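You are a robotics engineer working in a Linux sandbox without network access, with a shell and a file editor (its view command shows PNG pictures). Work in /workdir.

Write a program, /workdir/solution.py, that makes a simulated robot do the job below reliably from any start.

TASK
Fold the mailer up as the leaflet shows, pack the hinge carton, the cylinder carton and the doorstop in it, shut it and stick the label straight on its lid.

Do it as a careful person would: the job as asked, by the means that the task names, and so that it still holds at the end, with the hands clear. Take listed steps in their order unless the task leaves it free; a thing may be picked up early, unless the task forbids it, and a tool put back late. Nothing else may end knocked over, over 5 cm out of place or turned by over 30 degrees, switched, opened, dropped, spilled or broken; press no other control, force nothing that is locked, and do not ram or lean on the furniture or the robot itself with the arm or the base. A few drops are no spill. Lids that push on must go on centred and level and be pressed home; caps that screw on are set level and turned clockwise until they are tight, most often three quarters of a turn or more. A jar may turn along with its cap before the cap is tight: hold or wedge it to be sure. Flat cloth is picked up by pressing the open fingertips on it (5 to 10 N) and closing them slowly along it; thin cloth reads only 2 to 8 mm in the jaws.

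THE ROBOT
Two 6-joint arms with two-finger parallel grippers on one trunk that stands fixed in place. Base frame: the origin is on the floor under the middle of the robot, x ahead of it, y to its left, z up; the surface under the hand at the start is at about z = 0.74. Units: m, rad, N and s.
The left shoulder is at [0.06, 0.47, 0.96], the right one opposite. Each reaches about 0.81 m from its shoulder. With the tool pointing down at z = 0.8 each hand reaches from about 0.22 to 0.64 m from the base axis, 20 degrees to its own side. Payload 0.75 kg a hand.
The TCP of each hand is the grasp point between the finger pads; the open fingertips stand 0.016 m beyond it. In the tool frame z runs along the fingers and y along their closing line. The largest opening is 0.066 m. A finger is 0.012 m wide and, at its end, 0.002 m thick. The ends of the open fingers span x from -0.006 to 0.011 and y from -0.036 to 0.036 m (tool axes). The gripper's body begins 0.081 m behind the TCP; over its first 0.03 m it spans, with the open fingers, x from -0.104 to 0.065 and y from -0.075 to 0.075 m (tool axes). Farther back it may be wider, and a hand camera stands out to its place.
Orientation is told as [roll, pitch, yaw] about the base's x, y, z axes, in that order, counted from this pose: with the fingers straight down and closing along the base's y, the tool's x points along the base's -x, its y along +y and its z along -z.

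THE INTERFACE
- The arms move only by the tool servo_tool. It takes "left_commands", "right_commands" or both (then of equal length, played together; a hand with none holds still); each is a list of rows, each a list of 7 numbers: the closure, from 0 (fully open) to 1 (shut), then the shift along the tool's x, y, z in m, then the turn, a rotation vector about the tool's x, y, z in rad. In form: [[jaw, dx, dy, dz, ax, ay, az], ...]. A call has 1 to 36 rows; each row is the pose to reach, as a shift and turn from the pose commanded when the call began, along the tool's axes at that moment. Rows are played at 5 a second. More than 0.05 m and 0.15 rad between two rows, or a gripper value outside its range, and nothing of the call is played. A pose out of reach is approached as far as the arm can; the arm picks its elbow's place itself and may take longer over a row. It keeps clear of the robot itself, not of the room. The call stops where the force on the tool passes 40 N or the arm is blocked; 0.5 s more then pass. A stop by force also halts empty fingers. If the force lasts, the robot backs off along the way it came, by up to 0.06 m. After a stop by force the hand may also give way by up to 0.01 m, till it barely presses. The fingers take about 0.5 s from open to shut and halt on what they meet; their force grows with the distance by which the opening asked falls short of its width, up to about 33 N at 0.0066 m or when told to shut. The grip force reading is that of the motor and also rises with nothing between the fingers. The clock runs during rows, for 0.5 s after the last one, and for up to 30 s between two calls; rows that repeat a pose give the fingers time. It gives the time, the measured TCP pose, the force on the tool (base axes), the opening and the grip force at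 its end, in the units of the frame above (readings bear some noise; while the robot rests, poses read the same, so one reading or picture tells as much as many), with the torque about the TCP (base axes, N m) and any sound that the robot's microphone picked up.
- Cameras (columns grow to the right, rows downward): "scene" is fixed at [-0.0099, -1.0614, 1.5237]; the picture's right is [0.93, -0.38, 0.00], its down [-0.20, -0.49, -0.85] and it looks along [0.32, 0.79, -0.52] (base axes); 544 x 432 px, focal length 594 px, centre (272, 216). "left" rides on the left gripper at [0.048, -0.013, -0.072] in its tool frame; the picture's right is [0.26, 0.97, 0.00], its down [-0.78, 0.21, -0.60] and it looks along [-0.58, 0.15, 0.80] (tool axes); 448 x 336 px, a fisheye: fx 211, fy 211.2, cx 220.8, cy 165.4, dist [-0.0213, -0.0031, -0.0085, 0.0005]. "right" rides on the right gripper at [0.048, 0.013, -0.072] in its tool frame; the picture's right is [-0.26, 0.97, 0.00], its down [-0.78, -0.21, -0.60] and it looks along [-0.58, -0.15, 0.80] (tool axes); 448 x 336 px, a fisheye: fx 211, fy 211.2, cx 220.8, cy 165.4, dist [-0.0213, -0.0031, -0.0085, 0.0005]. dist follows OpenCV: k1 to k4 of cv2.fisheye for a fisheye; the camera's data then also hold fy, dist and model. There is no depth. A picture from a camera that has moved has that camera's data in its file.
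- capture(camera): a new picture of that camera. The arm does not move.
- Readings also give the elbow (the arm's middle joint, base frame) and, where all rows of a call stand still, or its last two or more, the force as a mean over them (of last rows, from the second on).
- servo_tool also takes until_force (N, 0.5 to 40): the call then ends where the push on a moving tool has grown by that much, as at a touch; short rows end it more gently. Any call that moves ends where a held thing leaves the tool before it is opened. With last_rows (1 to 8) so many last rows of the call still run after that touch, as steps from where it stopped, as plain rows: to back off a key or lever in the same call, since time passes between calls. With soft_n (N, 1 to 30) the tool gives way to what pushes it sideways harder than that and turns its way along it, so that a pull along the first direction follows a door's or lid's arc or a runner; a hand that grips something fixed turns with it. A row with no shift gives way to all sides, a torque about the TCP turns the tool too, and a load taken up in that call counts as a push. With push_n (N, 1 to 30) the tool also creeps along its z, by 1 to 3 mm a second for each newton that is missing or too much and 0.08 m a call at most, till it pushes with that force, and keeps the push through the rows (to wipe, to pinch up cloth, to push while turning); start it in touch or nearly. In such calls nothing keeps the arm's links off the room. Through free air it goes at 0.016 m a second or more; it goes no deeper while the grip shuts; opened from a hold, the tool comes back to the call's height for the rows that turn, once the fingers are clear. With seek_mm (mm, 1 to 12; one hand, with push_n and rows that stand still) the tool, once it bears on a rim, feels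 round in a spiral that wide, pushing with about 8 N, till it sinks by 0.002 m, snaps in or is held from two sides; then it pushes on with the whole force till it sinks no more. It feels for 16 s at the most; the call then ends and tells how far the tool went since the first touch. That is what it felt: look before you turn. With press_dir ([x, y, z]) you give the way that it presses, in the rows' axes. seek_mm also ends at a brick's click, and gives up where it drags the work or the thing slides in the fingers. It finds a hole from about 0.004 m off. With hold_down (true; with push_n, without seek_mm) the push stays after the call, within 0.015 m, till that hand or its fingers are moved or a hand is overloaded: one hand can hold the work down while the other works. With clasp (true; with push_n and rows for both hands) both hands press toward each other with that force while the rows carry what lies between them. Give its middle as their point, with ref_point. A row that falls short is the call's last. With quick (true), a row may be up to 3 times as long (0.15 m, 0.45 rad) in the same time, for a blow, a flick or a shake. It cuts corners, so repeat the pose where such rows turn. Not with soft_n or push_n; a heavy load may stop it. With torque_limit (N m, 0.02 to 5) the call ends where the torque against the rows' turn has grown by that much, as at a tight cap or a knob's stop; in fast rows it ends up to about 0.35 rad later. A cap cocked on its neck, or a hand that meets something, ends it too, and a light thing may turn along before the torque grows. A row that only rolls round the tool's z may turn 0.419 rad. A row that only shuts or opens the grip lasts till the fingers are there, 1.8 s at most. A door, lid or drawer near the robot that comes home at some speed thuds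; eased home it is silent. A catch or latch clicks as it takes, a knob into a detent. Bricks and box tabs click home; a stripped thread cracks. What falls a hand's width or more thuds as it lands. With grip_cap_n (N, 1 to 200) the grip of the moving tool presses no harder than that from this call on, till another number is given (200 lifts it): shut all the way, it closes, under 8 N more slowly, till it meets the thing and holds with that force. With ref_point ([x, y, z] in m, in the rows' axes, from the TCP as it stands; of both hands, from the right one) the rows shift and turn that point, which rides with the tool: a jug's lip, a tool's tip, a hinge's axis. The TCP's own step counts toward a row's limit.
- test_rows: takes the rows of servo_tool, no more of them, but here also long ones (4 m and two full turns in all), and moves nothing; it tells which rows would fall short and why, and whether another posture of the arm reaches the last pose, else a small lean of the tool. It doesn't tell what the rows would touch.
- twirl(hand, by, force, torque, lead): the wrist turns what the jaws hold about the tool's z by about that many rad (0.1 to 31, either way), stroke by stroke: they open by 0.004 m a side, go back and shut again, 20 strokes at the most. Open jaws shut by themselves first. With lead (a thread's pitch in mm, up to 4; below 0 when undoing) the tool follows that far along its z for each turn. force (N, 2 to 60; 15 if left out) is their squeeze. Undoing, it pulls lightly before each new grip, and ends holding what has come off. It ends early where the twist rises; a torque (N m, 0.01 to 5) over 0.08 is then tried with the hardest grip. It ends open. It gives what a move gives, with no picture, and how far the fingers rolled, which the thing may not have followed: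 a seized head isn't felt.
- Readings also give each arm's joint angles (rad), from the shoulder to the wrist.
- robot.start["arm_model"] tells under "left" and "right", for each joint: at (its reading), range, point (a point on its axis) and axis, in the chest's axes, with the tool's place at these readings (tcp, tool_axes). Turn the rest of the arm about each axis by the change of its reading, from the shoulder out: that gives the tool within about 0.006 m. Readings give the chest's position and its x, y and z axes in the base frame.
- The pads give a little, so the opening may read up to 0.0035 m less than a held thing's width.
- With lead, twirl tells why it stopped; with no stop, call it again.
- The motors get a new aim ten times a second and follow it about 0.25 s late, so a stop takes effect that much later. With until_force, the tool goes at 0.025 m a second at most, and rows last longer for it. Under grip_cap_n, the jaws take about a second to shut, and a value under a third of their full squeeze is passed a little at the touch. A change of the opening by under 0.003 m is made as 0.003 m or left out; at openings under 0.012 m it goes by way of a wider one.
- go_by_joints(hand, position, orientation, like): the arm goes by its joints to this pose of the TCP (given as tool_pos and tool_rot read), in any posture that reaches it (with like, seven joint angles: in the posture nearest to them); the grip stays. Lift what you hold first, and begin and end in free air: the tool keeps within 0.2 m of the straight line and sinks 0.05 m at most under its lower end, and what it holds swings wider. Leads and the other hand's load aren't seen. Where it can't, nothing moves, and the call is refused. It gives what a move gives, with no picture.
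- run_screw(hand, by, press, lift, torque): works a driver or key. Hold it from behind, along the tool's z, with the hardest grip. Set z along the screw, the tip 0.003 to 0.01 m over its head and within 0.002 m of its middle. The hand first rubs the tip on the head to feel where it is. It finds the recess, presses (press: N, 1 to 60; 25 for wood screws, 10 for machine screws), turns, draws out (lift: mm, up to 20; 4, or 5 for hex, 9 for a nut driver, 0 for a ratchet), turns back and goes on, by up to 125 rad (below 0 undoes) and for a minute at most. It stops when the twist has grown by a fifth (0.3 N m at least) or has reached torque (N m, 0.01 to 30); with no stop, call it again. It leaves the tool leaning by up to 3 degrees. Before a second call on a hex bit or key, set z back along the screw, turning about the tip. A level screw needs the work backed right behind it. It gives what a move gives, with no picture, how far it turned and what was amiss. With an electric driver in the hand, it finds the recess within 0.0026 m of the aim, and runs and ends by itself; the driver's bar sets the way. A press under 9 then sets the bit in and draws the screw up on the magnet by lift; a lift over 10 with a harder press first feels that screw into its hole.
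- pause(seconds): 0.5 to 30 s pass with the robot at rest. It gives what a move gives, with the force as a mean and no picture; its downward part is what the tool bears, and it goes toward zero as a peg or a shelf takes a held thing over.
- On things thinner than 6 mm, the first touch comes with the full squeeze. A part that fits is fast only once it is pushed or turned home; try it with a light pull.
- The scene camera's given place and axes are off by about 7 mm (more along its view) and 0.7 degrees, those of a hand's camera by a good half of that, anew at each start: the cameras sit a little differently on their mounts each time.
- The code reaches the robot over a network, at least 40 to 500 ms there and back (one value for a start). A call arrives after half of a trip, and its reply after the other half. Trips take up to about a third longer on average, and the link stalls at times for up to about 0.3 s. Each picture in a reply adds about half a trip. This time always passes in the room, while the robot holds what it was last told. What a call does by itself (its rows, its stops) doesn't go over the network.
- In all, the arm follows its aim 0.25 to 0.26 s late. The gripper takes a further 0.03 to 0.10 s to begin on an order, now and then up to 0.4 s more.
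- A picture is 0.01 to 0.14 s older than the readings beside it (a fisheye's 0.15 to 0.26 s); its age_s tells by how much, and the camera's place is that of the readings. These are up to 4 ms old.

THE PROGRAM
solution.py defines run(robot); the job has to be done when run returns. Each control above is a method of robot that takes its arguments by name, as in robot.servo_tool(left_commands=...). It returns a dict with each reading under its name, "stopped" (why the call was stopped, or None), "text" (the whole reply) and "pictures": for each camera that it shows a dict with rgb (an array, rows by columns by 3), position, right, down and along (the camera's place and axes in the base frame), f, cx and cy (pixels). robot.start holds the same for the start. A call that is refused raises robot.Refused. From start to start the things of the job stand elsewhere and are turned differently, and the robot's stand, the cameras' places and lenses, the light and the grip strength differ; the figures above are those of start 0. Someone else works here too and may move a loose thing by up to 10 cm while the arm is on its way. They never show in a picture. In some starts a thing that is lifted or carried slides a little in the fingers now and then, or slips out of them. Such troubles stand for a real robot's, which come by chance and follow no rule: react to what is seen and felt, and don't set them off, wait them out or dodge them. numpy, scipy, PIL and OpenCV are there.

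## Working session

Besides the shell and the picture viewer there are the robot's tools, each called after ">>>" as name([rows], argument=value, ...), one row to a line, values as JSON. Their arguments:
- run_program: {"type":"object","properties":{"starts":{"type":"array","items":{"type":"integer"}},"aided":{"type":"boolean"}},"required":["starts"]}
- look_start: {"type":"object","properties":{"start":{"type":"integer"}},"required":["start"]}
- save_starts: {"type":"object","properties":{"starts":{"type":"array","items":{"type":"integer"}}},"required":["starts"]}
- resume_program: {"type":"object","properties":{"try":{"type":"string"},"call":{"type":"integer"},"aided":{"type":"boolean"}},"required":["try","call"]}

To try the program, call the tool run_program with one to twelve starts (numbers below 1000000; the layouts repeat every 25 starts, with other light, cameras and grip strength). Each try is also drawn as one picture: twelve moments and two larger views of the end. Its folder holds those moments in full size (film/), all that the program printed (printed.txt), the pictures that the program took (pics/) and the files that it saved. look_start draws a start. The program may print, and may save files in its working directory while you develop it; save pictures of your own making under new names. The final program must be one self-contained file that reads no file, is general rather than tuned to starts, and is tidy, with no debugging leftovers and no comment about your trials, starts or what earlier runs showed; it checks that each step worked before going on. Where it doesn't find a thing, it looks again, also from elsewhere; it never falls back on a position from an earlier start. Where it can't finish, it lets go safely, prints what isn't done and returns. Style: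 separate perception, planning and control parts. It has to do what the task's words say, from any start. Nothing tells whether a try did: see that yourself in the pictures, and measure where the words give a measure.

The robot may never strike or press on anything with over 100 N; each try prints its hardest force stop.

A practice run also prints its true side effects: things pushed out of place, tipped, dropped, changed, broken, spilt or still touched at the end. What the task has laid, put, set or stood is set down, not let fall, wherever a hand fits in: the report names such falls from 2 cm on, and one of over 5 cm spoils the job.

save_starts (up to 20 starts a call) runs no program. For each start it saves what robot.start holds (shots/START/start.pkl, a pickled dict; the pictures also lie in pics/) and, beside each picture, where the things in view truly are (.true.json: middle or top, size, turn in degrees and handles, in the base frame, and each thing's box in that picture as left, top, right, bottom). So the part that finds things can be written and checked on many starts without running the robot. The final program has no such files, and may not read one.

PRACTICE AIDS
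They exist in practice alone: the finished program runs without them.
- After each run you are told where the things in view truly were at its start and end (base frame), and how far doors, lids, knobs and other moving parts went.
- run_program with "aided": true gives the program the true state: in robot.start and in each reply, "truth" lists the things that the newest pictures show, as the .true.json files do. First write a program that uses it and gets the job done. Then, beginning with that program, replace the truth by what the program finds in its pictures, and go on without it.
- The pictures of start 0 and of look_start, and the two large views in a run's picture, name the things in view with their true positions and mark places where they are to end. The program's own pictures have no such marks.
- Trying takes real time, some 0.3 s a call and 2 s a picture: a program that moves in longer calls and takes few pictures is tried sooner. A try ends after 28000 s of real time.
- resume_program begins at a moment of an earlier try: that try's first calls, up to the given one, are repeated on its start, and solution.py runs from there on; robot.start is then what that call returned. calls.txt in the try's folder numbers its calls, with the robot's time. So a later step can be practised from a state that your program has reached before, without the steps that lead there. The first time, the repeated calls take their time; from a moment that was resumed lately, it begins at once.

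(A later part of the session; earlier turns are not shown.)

>>> run_program(starts=[301,307,310,311,312,314,316,317,320,323])

```text
start 301: the program ran to its end; ended at 1078 s after 536 calls; force stops 0; side effects: none; picture: runs/103_start301/film.png
truly, at the start (base frame, m): mailer middle [0.293, 0.163, 0.741], turned -87.0 degrees; hinge carton middle [0.303, 0.492, 0.749], turned -97.0 degrees; mailer inside top [0.297, 0.163, 0.743], turned -87.0 degrees; cylinder carton middle [0.529, 0.35, 0.75], turned -168.0 degrees; doorstop middle [0.545, 0.495, 0.75], turned -107.0 degrees; label middle [0.509, -0.203, 0.815], turned -126.0 degrees; mailer right wall top middle [0.303, -0.007, 0.741], turned to 0.0 degrees (shut 90.0, open 0.0); mailer right outer wall middle [0.301, 0.028, 0.741], turned to 0.0 degrees (shut 90.0, open 0.0); mailer right inner wall middle [0.305, -0.041, 0.742], turned to 0.0 degrees (shut 90.0, open 0.0); mailer right front ear middle [0.209, 0.03, 0.741], turned to 0.0 degrees (shut 90.0, open 0.0); mailer right back ear middle [0.392, 0.041, 0.741], turned to 0.0 degrees (shut 90.0, open 0.0); mailer front wall middle [0.2, 0.157, 0.741], turned to 0.0 degrees (shut 90.0, open 0.0); mailer back wall middle [0.386, 0.169, 0.741], turned to 0.0 degrees (shut 90.0, open 0.0); mailer right lid wing middle [0.485, 0.059, 0.741], turned to 0.0 degrees (shut 90.0, open 0.0); mailer left inner wall middle [0.281, 0.367, 0.741], turned to 0.0 degrees (shut 90.0, open 0.0); mailer left wall top middle [0.283, 0.333, 0.741], turned to 0.0 degrees (shut 90.0, open 0.0)
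truly, at the end (base frame, m): mailer inside top [0.372, 0.011, 0.743], turned -90.0 degrees; label middle [0.369, -0.008, 0.804], turned -91.0 degrees; label feeder middle [0.544, -0.228, 0.777], turned -126.0 degrees; mailer left wall top middle [0.369, 0.112, 0.805], turned to 80.3 degrees (shut 90.0, open 0.0); mailer right wall top middle [0.367, -0.089, 0.805], turned to 80.9 degrees (shut 90.0, open 0.0); mailer left outer wall middle [0.369, 0.115, 0.773], turned to 89.6 degrees (shut 90.0, open 0.0); mailer left inner wall middle [0.369, 0.108, 0.775], turned to 99.0 degrees (shut 90.0, open 0.0); mailer left lid wing middle [0.369, 0.104, 0.779], turned to 89.1 degrees (shut 90.0, open 0.0); mailer right outer wall middle [0.367, -0.092, 0.773], turned to 89.6 degrees (shut 90.0, open 0.0); mailer right inner wall middle [0.367, -0.085, 0.775], turned to 98.4 degrees (shut 90.0, open 0.0); mailer right lid wing middle [0.368, -0.081, 0.779], turned to 89.1 degrees (shut 90.0, open 0.0); mailer lid middle [0.369, 0.011, 0.802], turned to 91.5 degrees (shut 90.0, open 0.0); mailer back wall middle [0.429, 0.011, 0.773], turned to 90.7 degrees (shut 90.0, open 0.0); mailer front wall middle [0.306, 0.012, 0.773], turned to 89.4 degrees (shut 90.0, open 0.0); mailer tuck flap middle [0.309, 0.012, 0.772], turned to 88.1 degrees (shut 90.0, open 0.0)
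truly, parts that move: mailer right wall top turns from 90 (shut) to 0 (open) degrees: 0 at the start, -0.2 to 99.4 on the way, 80.9 at the end; mailer right outer wall turns from 90 (shut) to 0 (open) degrees: 0 at the start, -0.1 to 90.4 on the way, 89.6 at the end; mailer right inner wall turns from 90 (shut) to 0 (open) degrees: 0 at the start, 0 to 108.2 on the way, 98.4 at the end; mailer right front ear turns from 90 (shut) to 0 (open) degrees: 0 at the start, -2.8 to 167.3 on the way, 89.5 at the end; mailer right back ear turns from 90 (shut) to 0 (open) degrees: 0 at the start, -2.1 to 166.7 on the way, 89.6 at the end; mailer front wall turns from 90 (shut) to 0 (open) degrees: 0 at the start, -0.1 to 89.6 on the way, 89.4 at the end; mailer back wall turns from 90 (shut) to 0 (open) degrees: 0 at the start, 0 to 91.2 on the way, 90.7 at the end; mailer right lid wing turns from 90 (shut) to 0 (open) degrees: 0 at the start, 0 to 167.6 on the way, 89.1 at the end
The mailer is folded, packed, shut and labelled.

start 307: the program ran to its end; ended at 1163 s after 514 calls; force stops 0; side effects: none; picture: runs/103_start307/film.png
truly, at the start (base frame, m): mailer middle [0.297, -0.043, 0.741], turned -75.0 degrees; hinge carton middle [0.471, 0.396, 0.749], turned 76.0 degrees; mailer inside top [0.301, -0.041, 0.743], turned -75.0 degrees; cylinder carton middle [0.511, 0.268, 0.75], turned 108.0 degrees; doorstop middle [0.329, 0.341, 0.75], turned 13.0 degrees; label middle [0.364, -0.397, 0.815], turned -65.0 degrees; mailer right outer wall middle [0.333, -0.173, 0.741], turned to 0.0 degrees (shut 90.0, open 0.0); mailer left back ear middle [0.352, 0.105, 0.741], turned to 0.0 degrees (shut 90.0, open 0.0); mailer back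 wall middle [0.387, -0.018, 0.741], turned to -0.0 degrees (shut 90.0, open 0.0); mailer right back ear middle [0.419, -0.141, 0.741], turned to 0.0 degrees (shut 90.0, open 0.0); mailer left lid wing middle [0.445, 0.118, 0.741], turned to 0.0 degrees (shut 90.0, open 0.0); mailer right wall top middle [0.342, -0.206, 0.741], turned to 0.0 degrees (shut 90.0, open 0.0); mailer left inner wall middle [0.243, 0.154, 0.741], turned to 0.0 degrees (shut 90.0, open 0.0); mailer left wall top middle [0.252, 0.121, 0.741], turned to 0.0 degrees (shut 90.0, open 0.0); mailer right front ear middle [0.242, -0.19, 0.741], turned to -0.0 degrees (shut 90.0, open 0.0); mailer front wall middle [0.207, -0.067, 0.741], turned to 0.0 degrees (shut 90.0, open 0.0)
truly, at the end (base frame, m): mailer inside top [0.37, -0.009, 0.743], turned -89.0 degrees; label middle [0.362, -0.026, 0.804], turned -90.0 degrees; label feeder middle [0.403, -0.378, 0.777], turned -65.0 degrees; mailer right wall top middle [0.367, -0.109, 0.805], turned to 80.7 degrees (shut 90.0, open 0.0); mailer left wall top middle [0.364, 0.091, 0.805], turned to 81.5 degrees (shut 90.0, open 0.0); mailer right outer wall middle [0.367, -0.112, 0.773], turned to 89.6 degrees (shut 90.0, open 0.0); mailer right inner wall middle [0.367, -0.105, 0.775], turned to 98.6 degrees (shut 90.0, open 0.0); mailer right lid wing middle [0.367, -0.101, 0.779], turned to 89.1 degrees (shut 90.0, open 0.0); mailer left outer wall middle [0.364, 0.095, 0.773], turned to 89.6 degrees (shut 90.0, open 0.0); mailer left inner wall middle [0.365, 0.088, 0.774], turned to 97.7 degrees (shut 90.0, open 0.0); mailer left lid wing middle [0.365, 0.084, 0.779], turned to 89.1 degrees (shut 90.0, open 0.0); mailer lid middle [0.366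, -0.009, 0.802], turned to 91.5 degrees (shut 90.0, open 0.0); mailer back wall middle [0.427, -0.008, 0.773], turned to 90.7 degrees (shut 90.0, open 0.0); mailer front wall middle [0.304, -0.01, 0.773], turned to 89.4 degrees (shut 90.0, open 0.0); mailer tuck flap middle [0.307, -0.009, 0.772], turned to 88.1 degrees (shut 90.0, open 0.0)
truly, parts that move: mailer right outer wall turns from 90 (shut) to 0 (open) degrees: 0 at the start, -3.1 to 90.4 on the way, 89.6 at the end; mailer left back ear turns from 90 (shut) to 0 (open) degrees: 0 at the start, -31 to 165.4 on the way, 89.6 at the end; mailer back wall turns from 90 (shut) to 0 (open) degrees: -0 at the start, -0.2 to 91.1 on the way, 90.7 at the end; mailer right back ear turns from 90 (shut) to 0 (open) degrees: 0 at the start, -4.6 to 171.2 on the way, 89.6 at the end; mailer left lid wing turns from 90 (shut) to 0 (open) degrees: 0 at the start, -27.7 to 167.6 on the way, 89.1 at the end; mailer right wall top turns from 90 (shut) to 0 (open) degrees: 0 at the start, -0.2 to 99.4 on the way, 80.7 at the end; mailer left inner wall turns from 90 (shut) to 0 (open) degrees: 0 at the start, 0 to 109.3 on the way, 97.7 at the end; mailer left wall top turns from 90 (shut) to 0 (open) degrees: 0 at the start, -0.3 to 99.2 on the way, 81.5 at the end
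The mailer is folded, packed, shut and labelled.

start 310: the program ran to its end; ended at 1229 s after 541 calls; force stops 0; side effects: none; picture: runs/103_start310/film.png
truly, at the start (base frame, m): mailer middle [0.293, 0.007, 0.741], turned -91.0 degrees; hinge carton middle [0.304, 0.32, 0.749], turned 136.0 degrees; mailer inside top [0.297, 0.007, 0.743], turned -91.0 degrees; cylinder carton middle [0.431, 0.292, 0.75], turned -129.0 degrees; doorstop middle [0.417, 0.401, 0.75], turned -141.0 degrees; label middle [0.396, -0.301, 0.815], turned -100.0 degrees; mailer right outer wall middle [0.291, -0.128, 0.741], turned to 0.0 degrees (shut 90.0, open 0.0); mailer front wall middle [0.2, 0.008, 0.741], turned to 0.0 degrees (shut 90.0, open 0.0); mailer right front ear middle [0.2, -0.12, 0.741], turned to -0.0 degrees (shut 90.0, open 0.0); mailer back wall middle [0.386, 0.006, 0.741], turned to -0.0 degrees (shut 90.0, open 0.0); mailer left inner wall middle [0.295, 0.211, 0.741], turned to 0.0 degrees (shut 90.0, open 0.0); mailer right wall top middle [0.291, -0.163, 0.741], turned to 0.0 degrees (shut 90.0, open 0.0); mailer right back ear middle [0.383, -0.122, 0.741], turned to 0.0 degrees (shut 90.0, open 0.0); mailer right inner wall middle [0.291, -0.197, 0.741], turned to 0.0 degrees (shut 90.0, open 0.0); mailer left wall top middle [0.294, 0.177, 0.741], turned to 0.0 degrees (shut 90.0, open 0.0); mailer left outer wall middle [0.294, 0.142, 0.741], turned to 0.0 degrees (shut 90.0, open 0.0)
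truly, at the end (base frame, m): mailer inside top [0.377, 0.009, 0.743], turned -92.0 degrees; label middle [0.377, -0.015, 0.804], turned -93.0 degrees; label feeder middle [0.438, -0.308, 0.777], turned -100.0 degrees; mailer left wall top middle [0.378, 0.109, 0.805], turned to 81.8 degrees (shut 90.0, open 0.0); mailer right wall top middle [0.369, -0.091, 0.805], turned to 80.6 degrees (shut 90.0, open 0.0); mailer left outer wall middle [0.378, 0.112, 0.773], turned to 89.6 degrees (shut 90.0, open 0.0); mailer left lid wing middle [0.378, 0.101, 0.779], turned to 89.1 degrees (shut 90.0, open 0.0); mailer right outer wall middle [0.369, -0.095, 0.773], turned to 89.6 degrees (shut 90.0, open 0.0); mailer right inner wall middle [0.369, -0.088, 0.775], turned to 98.6 degrees (shut 90.0, open 0.0); mailer right lid wing middle [0.37, -0.084, 0.779], turned to 89.1 degrees (shut 90.0, open 0.0); mailer lid middle [0.374, 0.009, 0.802], turned to 91.5 degrees (shut 90.0, open 0.0); mailer front wall middle [0.311, 0.011, 0.773], turned to 89.4 degrees (shut 90.0, open 0.0); mailer tuck flap middle [0.315, 0.011, 0.772], turned to 88.1 degrees (shut 90.0, open 0.0); mailer back wall middle [0.434, 0.006, 0.773], turned to 90.7 degrees (shut 90.0, open 0.0)
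truly, parts that move: mailer right outer wall turns from 90 (shut) to 0 (open) degrees: 0 at the start, -0.2 to 90.4 on the way, 89.6 at the end; mailer front wall turns from 90 (shut) to 0 (open) degrees: 0 at the start, -0.1 to 89.7 on the way, 89.4 at the end; mailer right front ear turns from 90 (shut) to 0 (open) degrees: -0 at the start, -2.8 to 165.3 on the way, 89.5 at the end; mailer back wall turns from 90 (shut) to 0 (open) degrees: -0 at the start, -0 to 91.2 on the way, 90.7 at the end; mailer left inner wall turns from 90 (shut) to 0 (open) degrees: 0 at the start, 0 to 105.3 on the way, 97.4 at the end; mailer right wall top turns from 90 (shut) to 0 (open) degrees: 0 at the start, -0.2 to 98.1 on the way, 80.6 at the end; mailer right back ear turns from 90 (shut) to 0 (open) degrees: 0 at the start, -1.3 to 165.6 on the way, 89.6 at the end; mailer right inner wall turns from 90 (shut) to 0 (open) degrees: 0 at the start, 0 to 108.9 on the way, 98.6 at the end
The mailer is folded, packed, shut and labelled.

start 311: the program ran to its end; ended at 1120 s after 569 calls; force stops 0; side effects: none; picture: runs/103_start311/film.png
truly, at the start (base frame, m): mailer middle [0.323, -0.071, 0.741], turned -82.0 degrees; hinge carton middle [0.318, 0.232, 0.749], turned -172.0 degrees; mailer inside top [0.327, -0.07, 0.743], turned -82.0 degrees; cylinder carton middle [0.35, 0.336, 0.75], turned 176.0 degrees; doorstop middle [0.442, 0.149, 0.75], turned -46.0 degrees; label middle [0.478, -0.441, 0.815], turned -73.0 degrees; mailer back wall middle [0.416, -0.058, 0.741], turned to -0.0 degrees (shut 90.0, open 0.0); mailer right outer wall middle [0.341, -0.205, 0.741], turned to 0.0 degrees (shut 90.0, open 0.0); mailer front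 wall middle [0.231, -0.083, 0.741], turned to 0.0 degrees (shut 90.0, open 0.0); mailer right back ear middle [0.431, -0.185, 0.741], turned to 0.0 degrees (shut 90.0, open 0.0); mailer right front ear middle [0.249, -0.209, 0.741], turned to -0.0 degrees (shut 90.0, open 0.0); mailer right wall top middle [0.346, -0.239, 0.741], turned to 0.0 degrees (shut 90.0, open 0.0); mailer left outer wall middle [0.305, 0.063, 0.741], turned to 0.0 degrees (shut 90.0, open 0.0); mailer right inner wall middle [0.351, -0.273, 0.741], turned to 0.0 degrees (shut 90.0, open 0.0); mailer lid middle [0.506, -0.046, 0.741], turned to -0.0 degrees (shut 90.0, open 0.0); mailer left back ear middle [0.397, 0.068, 0.741], turned to 0.0 degrees (shut 90.0, open 0.0)
truly, at the end (base frame, m): mailer inside top [0.379, -0.014, 0.743], turned -90.0 degrees; label middle [0.378, -0.039, 0.804], turned -91.0 degrees; label feeder middle [0.519, -0.429, 0.777], turned -73.0 degrees; mailer right wall top middle [0.375, -0.114, 0.805], turned to 80.0 degrees (shut 90.0, open 0.0); mailer right outer wall middle [0.375, -0.118, 0.773], turned to 89.6 degrees (shut 90.0, open 0.0); mailer right inner wall middle [0.375, -0.111, 0.775], turned to 99.3 degrees (shut 90.0, open 0.0); mailer right lid wing middle [0.376, -0.107, 0.779], turned to 89.1 degrees (shut 90.0, open 0.0); mailer left wall top middle [0.375, 0.086, 0.805], turned to 80.9 degrees (shut 90.0, open 0.0); mailer left outer wall middle [0.375, 0.089, 0.773], turned to 89.6 degrees (shut 90.0, open 0.0); mailer left lid wing middle [0.375, 0.078, 0.779], turned to 89.1 degrees (shut 90.0, open 0.0); mailer lid middle [0.375, -0.014, 0.802], turned to 91.5 degrees (shut 90.0, open 0.0); mailer front wall middle [0.313, -0.014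, 0.773], turned to 89.3 degrees (shut 90.0, open 0.0); mailer tuck flap middle [0.316, -0.014, 0.772], turned to 88.1 degrees (shut 90.0, open 0.0); mailer back wall middle [0.436, -0.014, 0.773], turned to 90.7 degrees (shut 90.0, open 0.0)
truly, parts that move: mailer back wall turns from 90 (shut) to 0 (open) degrees: -0 at the start, -0 to 91.1 on the way, 90.7 at the end; mailer right outer wall turns from 90 (shut) to 0 (open) degrees: 0 at the start, -0.2 to 90.4 on the way, 89.6 at the end; mailer front wall turns from 90 (shut) to 0 (open) degrees: 0 at the start, 0 to 89.4 on the way, 89.3 at the end; mailer right back ear turns from 90 (shut) to 0 (open) degrees: 0 at the start, -28.4 to 167.8 on the way, 89.6 at the end; mailer right front ear turns from 90 (shut) to 0 (open) degrees: -0 at the start, -2.7 to 168 on the way, 89.6 at the end; mailer right wall top turns from 90 (shut) to 0 (open) degrees: 0 at the start, -0.2 to 99.5 on the way, 80 at the end; mailer left outer wall turns from 90 (shut) to 0 (open) degrees: 0 at the start, -0.1 to 90.4 on the way, 89.6 at the end; mailer right inner wall turns from 90 (shut) to 0 (open) degrees: 0 at the start, 0 to 104.6 on the way, 99.3 at the end
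The mailer is folded, packed, shut and labelled.

start 312: the program ran to its end; ended at 1202 s after 562 calls; force stops 0; side effects: none; picture: runs/103_start312/film.png
truly, at the start (base frame, m): mailer middle [0.255, -0.013, 0.741], turned -114.0 degrees; hinge carton middle [0.393, 0.376, 0.749], turned 46.0 degrees; mailer inside top [0.259, -0.015, 0.743], turned -114.0 degrees; cylinder carton middle [0.576, 0.159, 0.75], turned -109.0 degrees; doorstop middle [0.331, 0.264, 0.75], turned -152.0 degrees; label middle [0.441, -0.406, 0.815], turned -63.0 degrees; mailer back wall middle [0.34, -0.051, 0.741], turned to -0.0 degrees (shut 90.0, open 0.0); mailer left inner wall middle [0.338, 0.174, 0.741], turned to 0.0 degrees (shut 90.0, open 0.0); mailer left wall top middle [0.325, 0.142, 0.741], turned to 0.0 degrees (shut 90.0, open 0.0); mailer right back ear middle [0.287, -0.167, 0.741], turned to 0.0 degrees (shut 90.0, open 0.0); mailer left outer wall middle [0.31, 0.11, 0.741], turned to 0.0 degrees (shut 90.0, open 0.0); mailer right outer wall middle [0.2, -0.136, 0.741], turned to 0.0 degrees (shut 90.0, open 0.0); mailer left front ear middle [0.223, 0.141, 0.741], turned to -0.0 degrees (shut 90.0, open 0.0); mailer lid middle [0.424, -0.088, 0.741], turned to -0.0 degrees (shut 90.0, open 0.0); mailer right wall top middle [0.186, -0.168, 0.741], turned to 0.0 degrees (shut 90.0, open 0.0); mailer front wall middle [0.171, 0.025, 0.741], turned to 0.0 degrees (shut 90.0, open 0.0)
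truly, at the end (base frame, m): mailer inside top [0.387, -0.002, 0.743], turned -88.0 degrees; label middle [0.388, -0.023, 0.804], turned -89.0 degrees; label feeder middle [0.479, -0.386, 0.777], turned -63.0 degrees; mailer right wall top middle [0.386, -0.102, 0.805], turned to 81.6 degrees (shut 90.0, open 0.0); mailer left wall top middle [0.38, 0.098, 0.805], turned to 82.2 degrees (shut 90.0, open 0.0); mailer right outer wall middle [0.386, -0.106, 0.773], turned to 89.6 degrees (shut 90.0, open 0.0); mailer left outer wall middle [0.38, 0.101, 0.773], turned to 89.6 degrees (shut 90.0, open 0.0); mailer right inner wall middle [0.386, -0.098, 0.774], turned to 97.7 degrees (shut 90.0, open 0.0); mailer right lid wing middle [0.387, -0.094, 0.779], turned to 89.1 degrees (shut 90.0, open 0.0); mailer left inner wall middle [0.38, 0.094, 0.774], turned to 97.1 degrees (shut 90.0, open 0.0); mailer left lid wing middle [0.381, 0.09, 0.779], turned to 89.1 degrees (shut 90.0, open 0.0); mailer lid middle [0.384, -0.002, 0.802], turned to 91.5 degrees (shut 90.0, open 0.0); mailer front wall middle [0.321, -0.004, 0.773], turned to 89.4 degrees (shut 90.0, open 0.0); mailer tuck flap middle [0.325, -0.004, 0.772], turned to 88.1 degrees (shut 90.0, open 0.0); mailer back wall middle [0.444, 0.0, 0.773], turned to 90.7 degrees (shut 90.0, open 0.0)
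truly, parts that move: mailer back wall turns from 90 (shut) to 0 (open) degrees: -0 at the start, -0.4 to 91.1 on the way, 90.7 at the end; mailer left inner wall turns from 90 (shut) to 0 (open) degrees: 0 at the start, 0 to 110 on the way, 97.1 at the end; mailer left wall top turns from 90 (shut) to 0 (open) degrees: 0 at the start, -0.2 to 99.3 on the way, 82.2 at the end; mailer right back ear turns from 90 (shut) to 0 (open) degrees: 0 at the start, -1.4 to 168.2 on the way, 89.6 at the end; mailer left outer wall turns from 90 (shut) to 0 (open) degrees: 0 at the start, 0 to 90.4 on the way, 89.6 at the end; mailer right outer wall turns from 90 (shut) to 0 (open) degrees: 0 at the start, -0.3 to 90.4 on the way, 89.6 at the end; mailer left front ear turns from 90 (shut) to 0 (open) degrees: -0 at the start, -30.6 to 164.3 on the way, 89.5 at the end; mailer lid turns from 90 (shut) to 0 (open) degrees: -0 at the start, -2.1 to 91.5 on the way, 91.5 at the end
The mailer is folded, packed, shut and labelled.

start 314: the program ran to its end; ended at 1126 s after 553 calls; force stops 0; side effects: none; picture: runs/103_start314/film.png
truly, at the start (base frame, m): mailer middle [0.337, 0.088, 0.741], turned -117.0 degrees; hinge carton middle [0.327, 0.535, 0.749], turned 89.0 degrees; mailer inside top [0.34, 0.086, 0.743], turned -117.0 degrees; cylinder carton middle [0.373, 0.421, 0.75], turned 104.0 degrees; doorstop middle [0.274, 0.424, 0.75], turned -4.0 degrees; label middle [0.486, -0.203, 0.815], turned -90.0 degrees; mailer right outer wall middle [0.276, -0.033, 0.741], turned to 0.0 degrees (shut 90.0, open 0.0); mailer right front ear middle [0.197, 0.015, 0.741], turned to -0.0 degrees (shut 90.0, open 0.0); mailer right wall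 top middle [0.26, -0.064, 0.741], turned to 0.0 degrees (shut 90.0, open 0.0); mailer front wall middle [0.254, 0.129, 0.741], turned to 0.0 degrees (shut 90.0, open 0.0); mailer right back ear middle [0.361, -0.068, 0.741], turned to 0.0 degrees (shut 90.0, open 0.0); mailer right inner wall middle [0.245, -0.095, 0.741], turned to 0.0 degrees (shut 90.0, open 0.0); mailer back wall middle [0.42, 0.045, 0.741], turned to -0.0 degrees (shut 90.0, open 0.0); mailer right lid wing middle [0.45, -0.099, 0.741], turned to 0.0 degrees (shut 90.0, open 0.0); mailer left outer wall middle [0.398, 0.208, 0.741], turned to 0.0 degrees (shut 90.0, open 0.0); mailer lid middle [0.501, 0.004, 0.741], turned to -0.0 degrees (shut 90.0, open 0.0)
truly, at the end (base frame, m): mailer inside top [0.364, 0.014, 0.743], turned -95.0 degrees; label middle [0.358, -0.008, 0.804], turned -95.0 degrees; mailer left wall top middle [0.37, 0.114, 0.805], turned to 82.3 degrees (shut 90.0, open 0.0); label feeder middle [0.529, -0.203, 0.777], turned -90.0 degrees; mailer left outer wall middle [0.37, 0.117, 0.773], turned to 89.6 degrees (shut 90.0, open 0.0); mailer right wall top middle [0.351, -0.086, 0.805], turned to 80.5 degrees (shut 90.0, open 0.0); mailer left lid wing middle [0.37, 0.106, 0.779], turned to 89.2 degrees (shut 90.0, open 0.0); mailer right outer wall middle [0.351, -0.089, 0.773], turned to 89.6 degrees (shut 90.0, open 0.0); mailer right inner wall middle [0.352, -0.082, 0.775], turned to 98.7 degrees (shut 90.0, open 0.0); mailer right lid wing middle [0.353, -0.078, 0.779], turned to 89.1 degrees (shut 90.0, open 0.0); mailer lid middle [0.361, 0.014, 0.802], turned to 91.5 degrees (shut 90.0, open 0.0); mailer front wall middle [0.299, 0.02, 0.773], turned to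 89.3 degrees (shut 90.0, open 0.0); mailer tuck flap middle [0.302, 0.019, 0.772], turned to 88.0 degrees (shut 90.0, open 0.0); mailer back wall middle [0.421, 0.008, 0.773], turned to 90.6 degrees (shut 90.0, open 0.0); leaflet middle [0.749, 0.151, 0.873], turned -90.0 degrees
truly, parts that move: mailer right outer wall turns from 90 (shut) to 0 (open) degrees: 0 at the start, 0 to 90.4 on the way, 89.6 at the end; mailer right front ear turns from 90 (shut) to 0 (open) degrees: -0 at the start, -2.9 to 171 on the way, 89.5 at the end; mailer right wall top turns from 90 (shut) to 0 (open) degrees: 0 at the start, -0.1 to 99.4 on the way, 80.5 at the end; mailer front wall turns from 90 (shut) to 0 (open) degrees: 0 at the start, -0.4 to 89.8 on the way, 89.3 at the end; mailer right back ear turns from 90 (shut) to 0 (open) degrees: 0 at the start, -2.3 to 163.1 on the way, 89.6 at the end; mailer right inner wall turns from 90 (shut) to 0 (open) degrees: 0 at the start, 0 to 108.2 on the way, 98.7 at the end; mailer back wall turns from 90 (shut) to 0 (open) degrees: -0 at the start, -0.1 to 91.1 on the way, 90.6 at the end; mailer right lid wing turns from 90 (shut) to 0 (open) degrees: 0 at the start, 0 to 169 on the way, 89.1 at the end
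The mailer is folded, packed, shut and labelled.

start 316: the program ran to its end; ended at 1145 s after 559 calls; force stops 0; side effects: none; picture: runs/103_start316/film.png
truly, at the start (base frame, m): mailer middle [0.311, 0.035, 0.741], turned -114.0 degrees; hinge carton middle [0.322, 0.289, 0.749], turned 54.0 degrees; mailer inside top [0.315, 0.034, 0.743], turned -114.0 degrees; cylinder carton middle [0.418, 0.362, 0.75], turned -95.0 degrees; doorstop middle [0.573, 0.141, 0.75], turned -104.0 degrees; label middle [0.56, -0.272, 0.815], turned -87.0 degrees; mailer right back ear middle [0.342, -0.119, 0.741], turned to 0.0 degrees (shut 90.0, open 0.0); mailer right outer wall middle [0.256, -0.088, 0.741], turned to 0.0 degrees (shut 90.0, open 0.0); mailer back wall middle [0.396, -0.003, 0.741], turned to -0.0 degrees (shut 90.0, open 0.0); mailer right wall top middle [0.241, -0.12, 0.741], turned to 0.0 degrees (shut 90.0, open 0.0); mailer right lid wing middle [0.433, -0.146, 0.741], turned to 0.0 degrees (shut 90.0, open 0.0); mailer right inner wall middle [0.227, -0.151, 0.741], turned to 0.0 degrees (shut 90.0, open 0.0); mailer lid middle [0.479, -0.041, 0.741], turned to -0.0 degrees (shut 90.0, open 0.0); mailer right front ear middle [0.175, -0.043, 0.741], turned to -0.0 degrees (shut 90.0, open 0.0); mailer front wall middle [0.227, 0.073, 0.741], turned to 0.0 degrees (shut 90.0, open 0.0); mailer left inner wall middle [0.395, 0.221, 0.741], turned to 0.0 degrees (shut 90.0, open 0.0)
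truly, at the end (base frame, m): mailer inside top [0.375, -0.002, 0.743], turned -91.0 degrees; label middle [0.372, -0.022, 0.804], turned -91.0 degrees; mailer right wall top middle [0.368, -0.102, 0.805], turned to 79.7 degrees (shut 90.0, open 0.0); mailer left wall top middle [0.373, 0.098, 0.805], turned to 81.9 degrees (shut 90.0, open 0.0); mailer right outer wall middle [0.368, -0.106, 0.773], turned to 89.6 degrees (shut 90.0, open 0.0); mailer left outer wall middle [0.373, 0.101, 0.773], turned to 89.6 degrees (shut 90.0, open 0.0); mailer right inner wall middle [0.368, -0.099, 0.775], turned to 99.6 degrees (shut 90.0, open 0.0); label feeder middle [0.603, -0.269, 0.777], turned -88.0 degrees; mailer right lid wing middle [0.369, -0.095, 0.779], turned to 89.1 degrees (shut 90.0, open 0.0); mailer left inner wall middle [0.373, 0.094, 0.774], turned to 97.4 degrees (shut 90.0, open 0.0); mailer left lid wing middle [0.373, 0.09, 0.779], turned to 89.1 degrees (shut 90.0, open 0.0); mailer lid middle [0.371, -0.002, 0.802], turned to 91.5 degrees (shut 90.0, open 0.0); mailer back wall middle [0.432, -0.004, 0.773], turned to 90.7 degrees (shut 90.0, open 0.0); mailer front wall middle [0.309, -0.001, 0.773], turned to 89.4 degrees (shut 90.0, open 0.0); mailer tuck flap middle [0.312, -0.001, 0.772], turned to 88.1 degrees (shut 90.0, open 0.0)
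truly, parts that move: mailer right back ear turns from 90 (shut) to 0 (open) degrees: 0 at the start, -2.1 to 165 on the way, 89.6 at the end; mailer right outer wall turns from 90 (shut) to 0 (open) degrees: 0 at the start, -0.3 to 90.4 on the way, 89.6 at the end; mailer back wall turns from 90 (shut) to 0 (open) degrees: -0 at the start, -0 to 91.1 on the way, 90.7 at the end; mailer right wall top turns from 90 (shut) to 0 (open) degrees: 0 at the start, -0.1 to 99.4 on the way, 79.7 at the end; mailer right lid wing turns from 90 (shut) to 0 (open) degrees: 0 at the start, 0 to 169.9 on the way, 89.1 at the end; mailer right inner wall turns from 90 (shut) to 0 (open) degrees: 0 at the start, 0 to 107.2 on the way, 99.6 at the end; mailer lid turns from 90 (shut) to 0 (open) degrees: -0 at the start, -1.7 to 91.5 on the way, 91.5 at the end; mailer right front ear turns from 90 (shut) to 0 (open) degrees: -0 at the start, -2.4 to 167.8 on the way, 89.6 at the end
The mailer is folded, packed, shut and labelled.

start 317: the program ran to its end; ended at 1048 s after 547 calls; force stops 0; side effects: none; picture: runs/103_start317/film.png
truly, at the start (base frame, m): mailer middle [0.301, 0.105, 0.741], turned -91.0 degrees; hinge carton middle [0.545, 0.266, 0.749], turned 151.0 degrees; mailer inside top [0.305, 0.105, 0.743], turned -91.0 degrees; cylinder carton middle [0.319, 0.402, 0.75], turned 49.0 degrees; doorstop middle [0.416, 0.474, 0.75], turned 148.0 degrees; label middle [0.484, -0.226, 0.815], turned -54.0 degrees; mailer right back ear middle [0.39, -0.024, 0.741], turned to 0.0 degrees (shut 90.0, open 0.0); mailer right outer wall middle [0.299, -0.03, 0.741], turned to 0.0 degrees (shut 90.0, open 0.0); mailer right wall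 top middle [0.298, -0.065, 0.741], turned to 0.0 degrees (shut 90.0, open 0.0); mailer right inner wall middle [0.297, -0.099, 0.741], turned to 0.0 degrees (shut 90.0, open 0.0); mailer right lid wing middle [0.484, -0.014, 0.741], turned to 0.0 degrees (shut 90.0, open 0.0); mailer back wall middle [0.394, 0.103, 0.741], turned to -0.0 degrees (shut 90.0, open 0.0); mailer right front ear middle [0.207, -0.021, 0.741], turned to -0.0 degrees (shut 90.0, open 0.0); mailer lid middle [0.486, 0.101, 0.741], turned to -0.0 degrees (shut 90.0, open 0.0); mailer front wall middle [0.208, 0.107, 0.741], turned to 0.0 degrees (shut 90.0, open 0.0); label feeder middle [0.518, -0.201, 0.777], turned -54.0 degrees
truly, at the end (base frame, m): mailer inside top [0.358, 0.003, 0.743], turned -89.0 degrees; label middle [0.355, -0.017, 0.804], turned -88.0 degrees; label feeder middle [0.518, -0.201, 0.777], turned -54.0 degrees; mailer left wall top middle [0.352, 0.103, 0.805], turned to 82.7 degrees (shut 90.0, open 0.0); mailer right wall top middle [0.356, -0.097, 0.805], turned to 80.9 degrees (shut 90.0, open 0.0); mailer left outer wall middle [0.352, 0.106, 0.773], turned to 89.6 degrees (shut 90.0, open 0.0); mailer right outer wall middle [0.356, -0.101, 0.773], turned to 89.6 degrees (shut 90.0, open 0.0); mailer left inner wall middle [0.352, 0.099, 0.774], turned to 96.6 degrees (shut 90.0, open 0.0); mailer left lid wing middle [0.353, 0.095, 0.779], turned to 89.1 degrees (shut 90.0, open 0.0); mailer right inner wall middle [0.356, -0.094, 0.775], turned to 98.4 degrees (shut 90.0, open 0.0); mailer right lid wing middle [0.356, -0.09, 0.779], turned to 89.1 degrees (shut 90.0, open 0.0); mailer lid middle [0.355, 0.003, 0.802], turned to 91.5 degrees (shut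 90.0, open 0.0); mailer back wall middle [0.415, 0.004, 0.773], turned to 90.7 degrees (shut 90.0, open 0.0); mailer tuck flap middle [0.295, 0.002, 0.772], turned to 88.1 degrees (shut 90.0, open 0.0); mailer front wall middle [0.292, 0.002, 0.773], turned to 89.4 degrees (shut 90.0, open 0.0)
truly, parts that move: mailer right back ear turns from 90 (shut) to 0 (open) degrees: 0 at the start, -2.4 to 165.3 on the way, 89.6 at the end; mailer right outer wall turns from 90 (shut) to 0 (open) degrees: 0 at the start, 0 to 90.4 on the way, 89.6 at the end; mailer right wall top turns from 90 (shut) to 0 (open) degrees: 0 at the start, -0.2 to 99.4 on the way, 80.9 at the end; mailer right inner wall turns from 90 (shut) to 0 (open) degrees: 0 at the start, 0 to 101.5 on the way, 98.4 at the end; mailer right lid wing turns from 90 (shut) to 0 (open) degrees: 0 at the start, 0 to 167.6 on the way, 89.1 at the end; mailer back wall turns from 90 (shut) to 0 (open) degrees: -0 at the start, -0.1 to 91.1 on the way, 90.7 at the end; mailer right front ear turns from 90 (shut) to 0 (open) degrees: -0 at the start, -2.9 to 168.1 on the way, 89.5 at the end; mailer lid turns from 90 (shut) to 0 (open) degrees: -0 at the start, -1.4 to 91.5 on the way, 91.5 at the end
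The mailer is folded, packed, shut and labelled.

start 320: the program ran to its end; ended at 1190 s after 612 calls; force stops 0; side effects: none; picture: runs/103_start320/film.png
truly, at the start (base frame, m): mailer middle [0.316, 0.049, 0.741], turned -76.0 degrees; hinge carton middle [0.299, 0.436, 0.749], turned -178.0 degrees; mailer inside top [0.32, 0.05, 0.743], turned -76.0 degrees; cylinder carton middle [0.606, 0.296, 0.75], turned -104.0 degrees; doorstop middle [0.389, 0.311, 0.75], turned -89.0 degrees; label middle [0.463, -0.264, 0.815], turned -81.0 degrees; mailer right outer wall middle [0.348, -0.082, 0.741], turned to 0.0 degrees (shut 90.0, open 0.0); mailer back wall middle [0.407, 0.071, 0.741], turned to -0.0 degrees (shut 90.0, open 0.0); mailer right back ear middle [0.435, -0.053, 0.741], turned to 0.0 degrees (shut 90.0, open 0.0); mailer right wall top middle [0.356, -0.116, 0.741], turned to 0.0 degrees (shut 90.0, open 0.0); mailer front wall middle [0.226, 0.027, 0.741], turned to 0.0 degrees (shut 90.0, open 0.0); mailer right front ear middle [0.257, -0.096, 0.741], turned to -0.0 degrees (shut 90.0, open 0.0); mailer right inner wall middle [0.364, -0.149, 0.741], turned to 0.0 degrees (shut 90.0, open 0.0); mailer lid middle [0.495, 0.092, 0.741], turned to -0.0 degrees (shut 90.0, open 0.0); mailer right lid wing middle [0.523, -0.02, 0.741], turned to 0.0 degrees (shut 90.0, open 0.0); mailer left outer wall middle [0.284, 0.18, 0.741], turned to 0.0 degrees (shut 90.0, open 0.0)
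truly, at the end (base frame, m): mailer middle [0.35, 0.015, 0.741], turned -91.0 degrees; hinge carton middle [0.353, 0.07, 0.752], turned -2.0 degrees; cylinder carton middle [0.35, -0.043, 0.753], turned 1.0 degrees; doorstop middle [0.354, 0.01, 0.753], turned 90.0 degrees; label middle [0.366, -0.004, 0.836], turned -90.0 degrees; label feeder middle [0.506, -0.257, 0.777], turned -81.0 degrees; mailer left lid wing middle [0.348, 0.108, 0.819], turned to 88.2 degrees (shut 90.0, open 0.0); mailer left wall top middle [0.351, 0.115, 0.805], turned to 80.3 degrees (shut 90.0, open 0.0); mailer left outer wall middle [0.351, 0.119, 0.773], turned to 89.6 degrees (shut 90.0, open 0.0); mailer right lid wing middle [0.346, -0.077, 0.819], turned to 88.2 degrees (shut 90.0, open 0.0); mailer right wall top middle [0.349, -0.085, 0.805], turned to 80.2 degrees (shut 90.0, open 0.0); mailer right outer wall middle [0.349, -0.088, 0.773], turned to 89.6 degrees (shut 90.0, open 0.0); mailer right inner wall middle [0.349, -0.081, 0.775], turned to 99.0 degrees (shut 90.0, open 0.0); mailer tuck flap middle [0.284, 0.016, 0.867], turned to 43.0 degrees (shut 90.0, open 0.0); mailer lid middle [0.361, 0.015, 0.838], turned to 54.9 degrees (shut 90.0, open 0.0); mailer back wall middle [0.411, 0.015, 0.773], turned to 91.2 degrees (shut 90.0, open 0.0)
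truly, parts that move: mailer right outer wall turns from 90 (shut) to 0 (open) degrees: 0 at the start, 0 to 90.5 on the way, 89.6 at the end; mailer back wall turns from 90 (shut) to 0 (open) degrees: -0 at the start, -0 to 91.2 on the way, 91.2 at the end; mailer right back ear turns from 90 (shut) to 0 (open) degrees: 0 at the start, -2.3 to 163.7 on the way, 89.6 at the end; mailer right wall top turns from 90 (shut) to 0 (open) degrees: 0 at the start, -0.2 to 99.5 on the way, 80.2 at the end; mailer front wall turns from 90 (shut) to 0 (open) degrees: 0 at the start, -0.1 to 90.9 on the way, 90.5 at the end; mailer right front ear turns from 90 (shut) to 0 (open) degrees: -0 at the start, -2.8 to 168.5 on the way, 89.6 at the end; mailer right inner wall turns from 90 (shut) to 0 (open) degrees: 0 at the start, 0 to 110.4 on the way, 99 at the end; mailer lid turns from 90 (shut) to 0 (open) degrees: -0 at the start, -1 to 86.7 on the way, 54.9 at the end
Setback: the mailer has moved.
Setback: the label is not on the feeder.
Setback: the label is not on the feeder.
Not done: stick the label on.

start 323: the program ran to its end; ended at 1373 s after 567 calls; force stops 0; side effects: none; picture: runs/103_start323/film.png
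truly, at the start (base frame, m): mailer middle [0.292, 0.033, 0.741], turned -85.0 degrees; hinge carton middle [0.344, 0.369, 0.749], turned -12.0 degrees; mailer inside top [0.296, 0.033, 0.743], turned -85.0 degrees; cylinder carton middle [0.491, 0.395, 0.75], turned -175.0 degrees; doorstop middle [0.325, 0.457, 0.75], turned 150.0 degrees; label middle [0.312, -0.274, 0.815], turned -121.0 degrees; mailer front wall middle [0.199, 0.024, 0.741], turned to 0.0 degrees (shut 90.0, open 0.0); mailer back wall middle [0.385, 0.041, 0.741], turned to -0.0 degrees (shut 90.0, open 0.0); mailer right outer wall middle [0.304, -0.102, 0.741], turned to 0.0 degrees (shut 90.0, open 0.0); mailer right front ear middle [0.212, -0.103, 0.741], turned to -0.0 degrees (shut 90.0, open 0.0); mailer right back ear middle [0.395, -0.086, 0.741], turned to 0.0 degrees (shut 90.0, open 0.0); mailer left outer wall middle [0.279, 0.167, 0.741], turned to 0.0 degrees (shut 90.0, open 0.0); mailer right wall top middle [0.308, -0.136, 0.741], turned to 0.0 degrees (shut 90.0, open 0.0); mailer left front ear middle [0.188, 0.151, 0.741], turned to -0.0 degrees (shut 90.0, open 0.0); mailer left back ear middle [0.371, 0.168, 0.741], turned to 0.0 degrees (shut 90.0, open 0.0); mailer left wall top middle [0.276, 0.202, 0.741], turned to 0.0 degrees (shut 90.0, open 0.0)
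truly, at the end (base frame, m): mailer inside top [0.363, 0.011, 0.743], turned -94.0 degrees; label middle [0.358, -0.006, 0.804], turned -94.0 degrees; label feeder middle [0.349, -0.296, 0.777], turned -121.0 degrees; mailer left wall top middle [0.366, 0.111, 0.805], turned to 79.8 degrees (shut 90.0, open 0.0); mailer right wall top middle [0.351, -0.088, 0.805], turned to 80.5 degrees (shut 90.0, open 0.0); mailer left outer wall middle [0.366, 0.115, 0.773], turned to 89.6 degrees (shut 90.0, open 0.0); mailer left lid wing middle [0.366, 0.104, 0.779], turned to 89.1 degrees (shut 90.0, open 0.0); mailer right outer wall middle [0.351, -0.092, 0.773], turned to 89.6 degrees (shut 90.0, open 0.0); mailer right inner wall middle [0.351, -0.085, 0.775], turned to 98.8 degrees (shut 90.0, open 0.0); mailer right lid wing middle [0.352, -0.081, 0.779], turned to 89.1 degrees (shut 90.0, open 0.0); mailer lid middle [0.359, 0.011, 0.802], turned to 91.5 degrees (shut 90.0, open 0.0); mailer front wall middle [0.297, 0.016, 0.773], turned to 89.4 degrees (shut 90.0, open 0.0); mailer tuck flap middle [0.3, 0.016, 0.772], turned to 88.1 degrees (shut 90.0, open 0.0); mailer back wall middle [0.42, 0.007, 0.773], turned to 90.7 degrees (shut 90.0, open 0.0)
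truly, parts that move: mailer front wall turns from 90 (shut) to 0 (open) degrees: 0 at the start, -0.2 to 89.4 on the way, 89.4 at the end; mailer back wall turns from 90 (shut) to 0 (open) degrees: -0 at the start, -0 to 91.2 on the way, 90.7 at the end; mailer right outer wall turns from 90 (shut) to 0 (open) degrees: 0 at the start, -0.3 to 90.4 on the way, 89.6 at the end; mailer right front ear turns from 90 (shut) to 0 (open) degrees: -0 at the start, -2.8 to 168.3 on the way, 89.5 at the end; mailer right back ear turns from 90 (shut) to 0 (open) degrees: 0 at the start, -0.3 to 167.3 on the way, 89.6 at the end; mailer left outer wall turns from 90 (shut) to 0 (open) degrees: 0 at the start, 0 to 90.4 on the way, 89.6 at the end; mailer right wall top turns from 90 (shut) to 0 (open) degrees: 0 at the start, -0.2 to 99.4 on the way, 80.5 at the end; mailer left front ear turns from 90 (shut) to 0 (open) degrees: -0 at the start, -27.7 to 160.8 on the way, 89.6 at the end
The mailer is folded, packed, shut and labelled.
```

```bash
cd /workdir; ls runs/103_start320/pics | grep png | tail -48 | tr '\n' ' '; echo; tail -135 runs/103_start320/calls.txt | awk '{printf "%s:%s ", $1,substr($4,1,1)} END {print ""}'
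```

```text
463_right.png 469_left.png 479_left.png 482_right.png 485_left.png 490_right.png 499_left.png 503_right.png 505_left.png 512_right.png 527_left.png 530_right.png 533_right.png 541_left.png 544_right.png 547_left.png 551_right.png 554_left.png 557_right.png 561_right.png 569_left.png 572_right.png 575_left.png 578_right.png 583_left.png 586_right.png 599_left.png 602_right.png 605_left.png 608_right.png 611_left.png 614_right.png 619_right.png 622_right.png 625_left.png 628_right.png 631_left.png 634_right.png 637_left.png 640_right.png 643_left.png 646_right.png 650_right.png 653_right.png 657_left.png 660_right.png 663_left.png 666_right.png 
478:c 479:s 480:s 481:c 482:s 483:s 484:s 485:s 486:s 487:s 488:p 489:c 490:s 491:p 492:c 493:s 494:p 495:c 496:s 497:p 498:c 499:s 500:p 501:c 502:s 503:p 504:c 505:s 506:s 507:p 508:c 509:s 510:s 511:s 512:s 513:s 514:s 515:p 516:c 517:s 518:s 519:c 520:s 521:p 522:c 523:s 524:p 525:c 526:s 527:s 528:p 529:c 530:s 531:s 532:c 533:s 534:s 535:s 536:s 537:s 538:s 539:s 540:s 541:s 542:s 543:s 544:p 545:c 546:s 547:p 548:c 549:s 550:p 551:c 552:s 553:p 554:c 555:s 556:p 557:c 558:s 559:p 560:c 561:s 562:s 563:p 564:c 565:s 566:p 567:c 568:s 569:p 570:c 571:s 572:p 573:c 574:s 575:p 576:c 577:s 578:p 579:c 580:s 581:p 582:c 583:s 584:p 585:c 586:s 587:p 588:c 589:s 590:p 591:c 592:s 593:s 594:p 595:c 596:s 597:p 598:c 599:s 600:p 601:c 602:s 603:p 604:c 605:s 606:p 607:c 608:s 609:p 610:c 611:s 612:s 
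```

View /workdir/runs/103_start320/film.png

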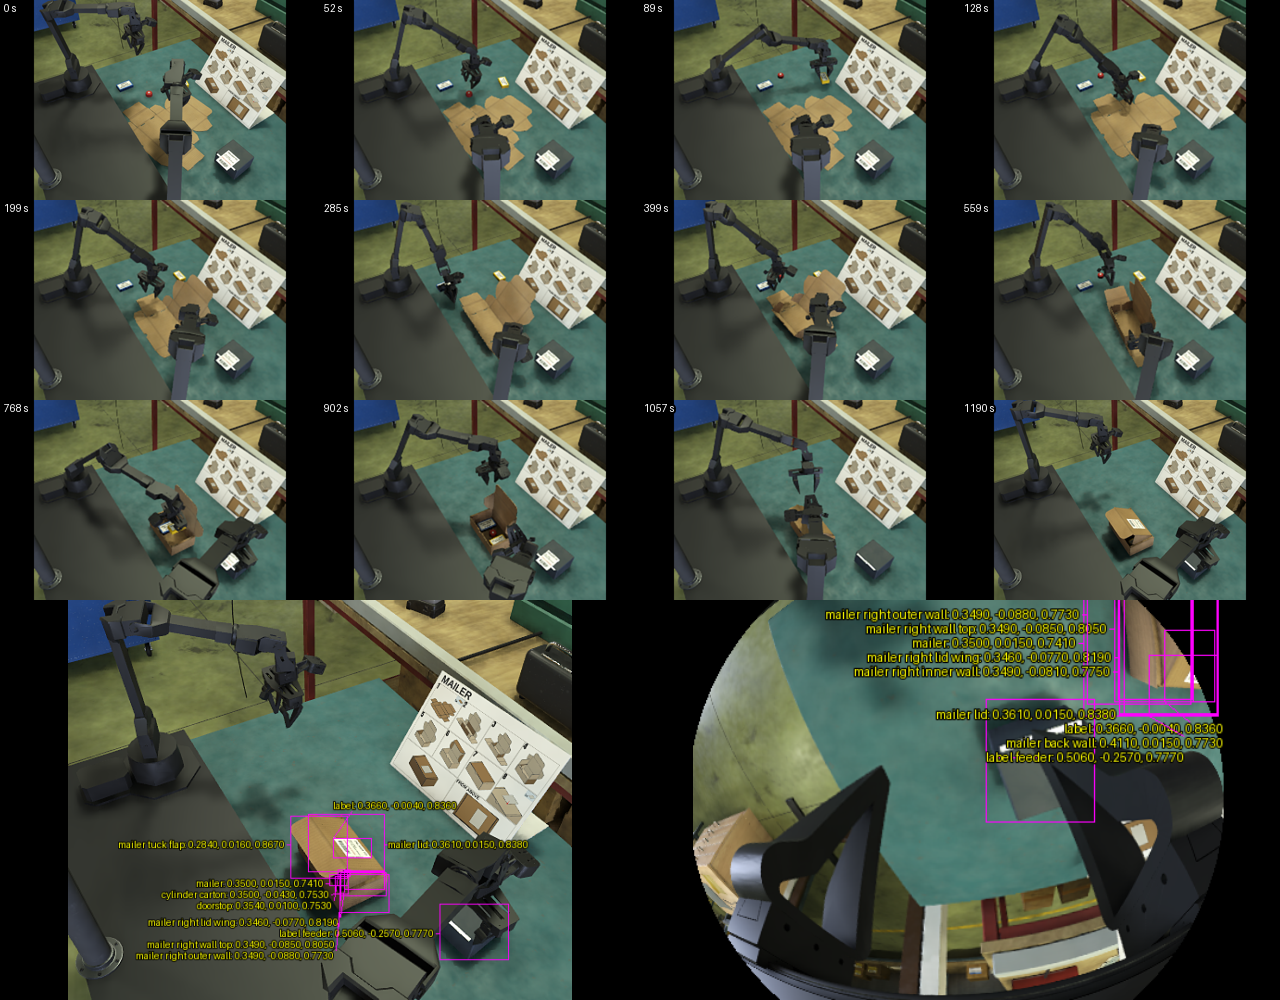

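```bash
cd /workdir; python - <<'E'
import cv2,numpy as np
D='runs/103_start320/pics/'
fs=['512_right','527_left','530_right','533_right','541_left','544_right','547_left','551_right','554_left','557_right','561_right','569_left']
im=[cv2.imread(D+f+'.png')[::-1,::-1].copy() for f in fs]
for i,f in zip(im,fs): cv2.putText(i,f,(5,20),0,.6,(0,0,255),2)
cv2.imwrite('tmp/m.png',np.vstack([np.hstack(im[k:k+3]) for k in (0,3,6,9)]))
E
```

```text
(no output)
```

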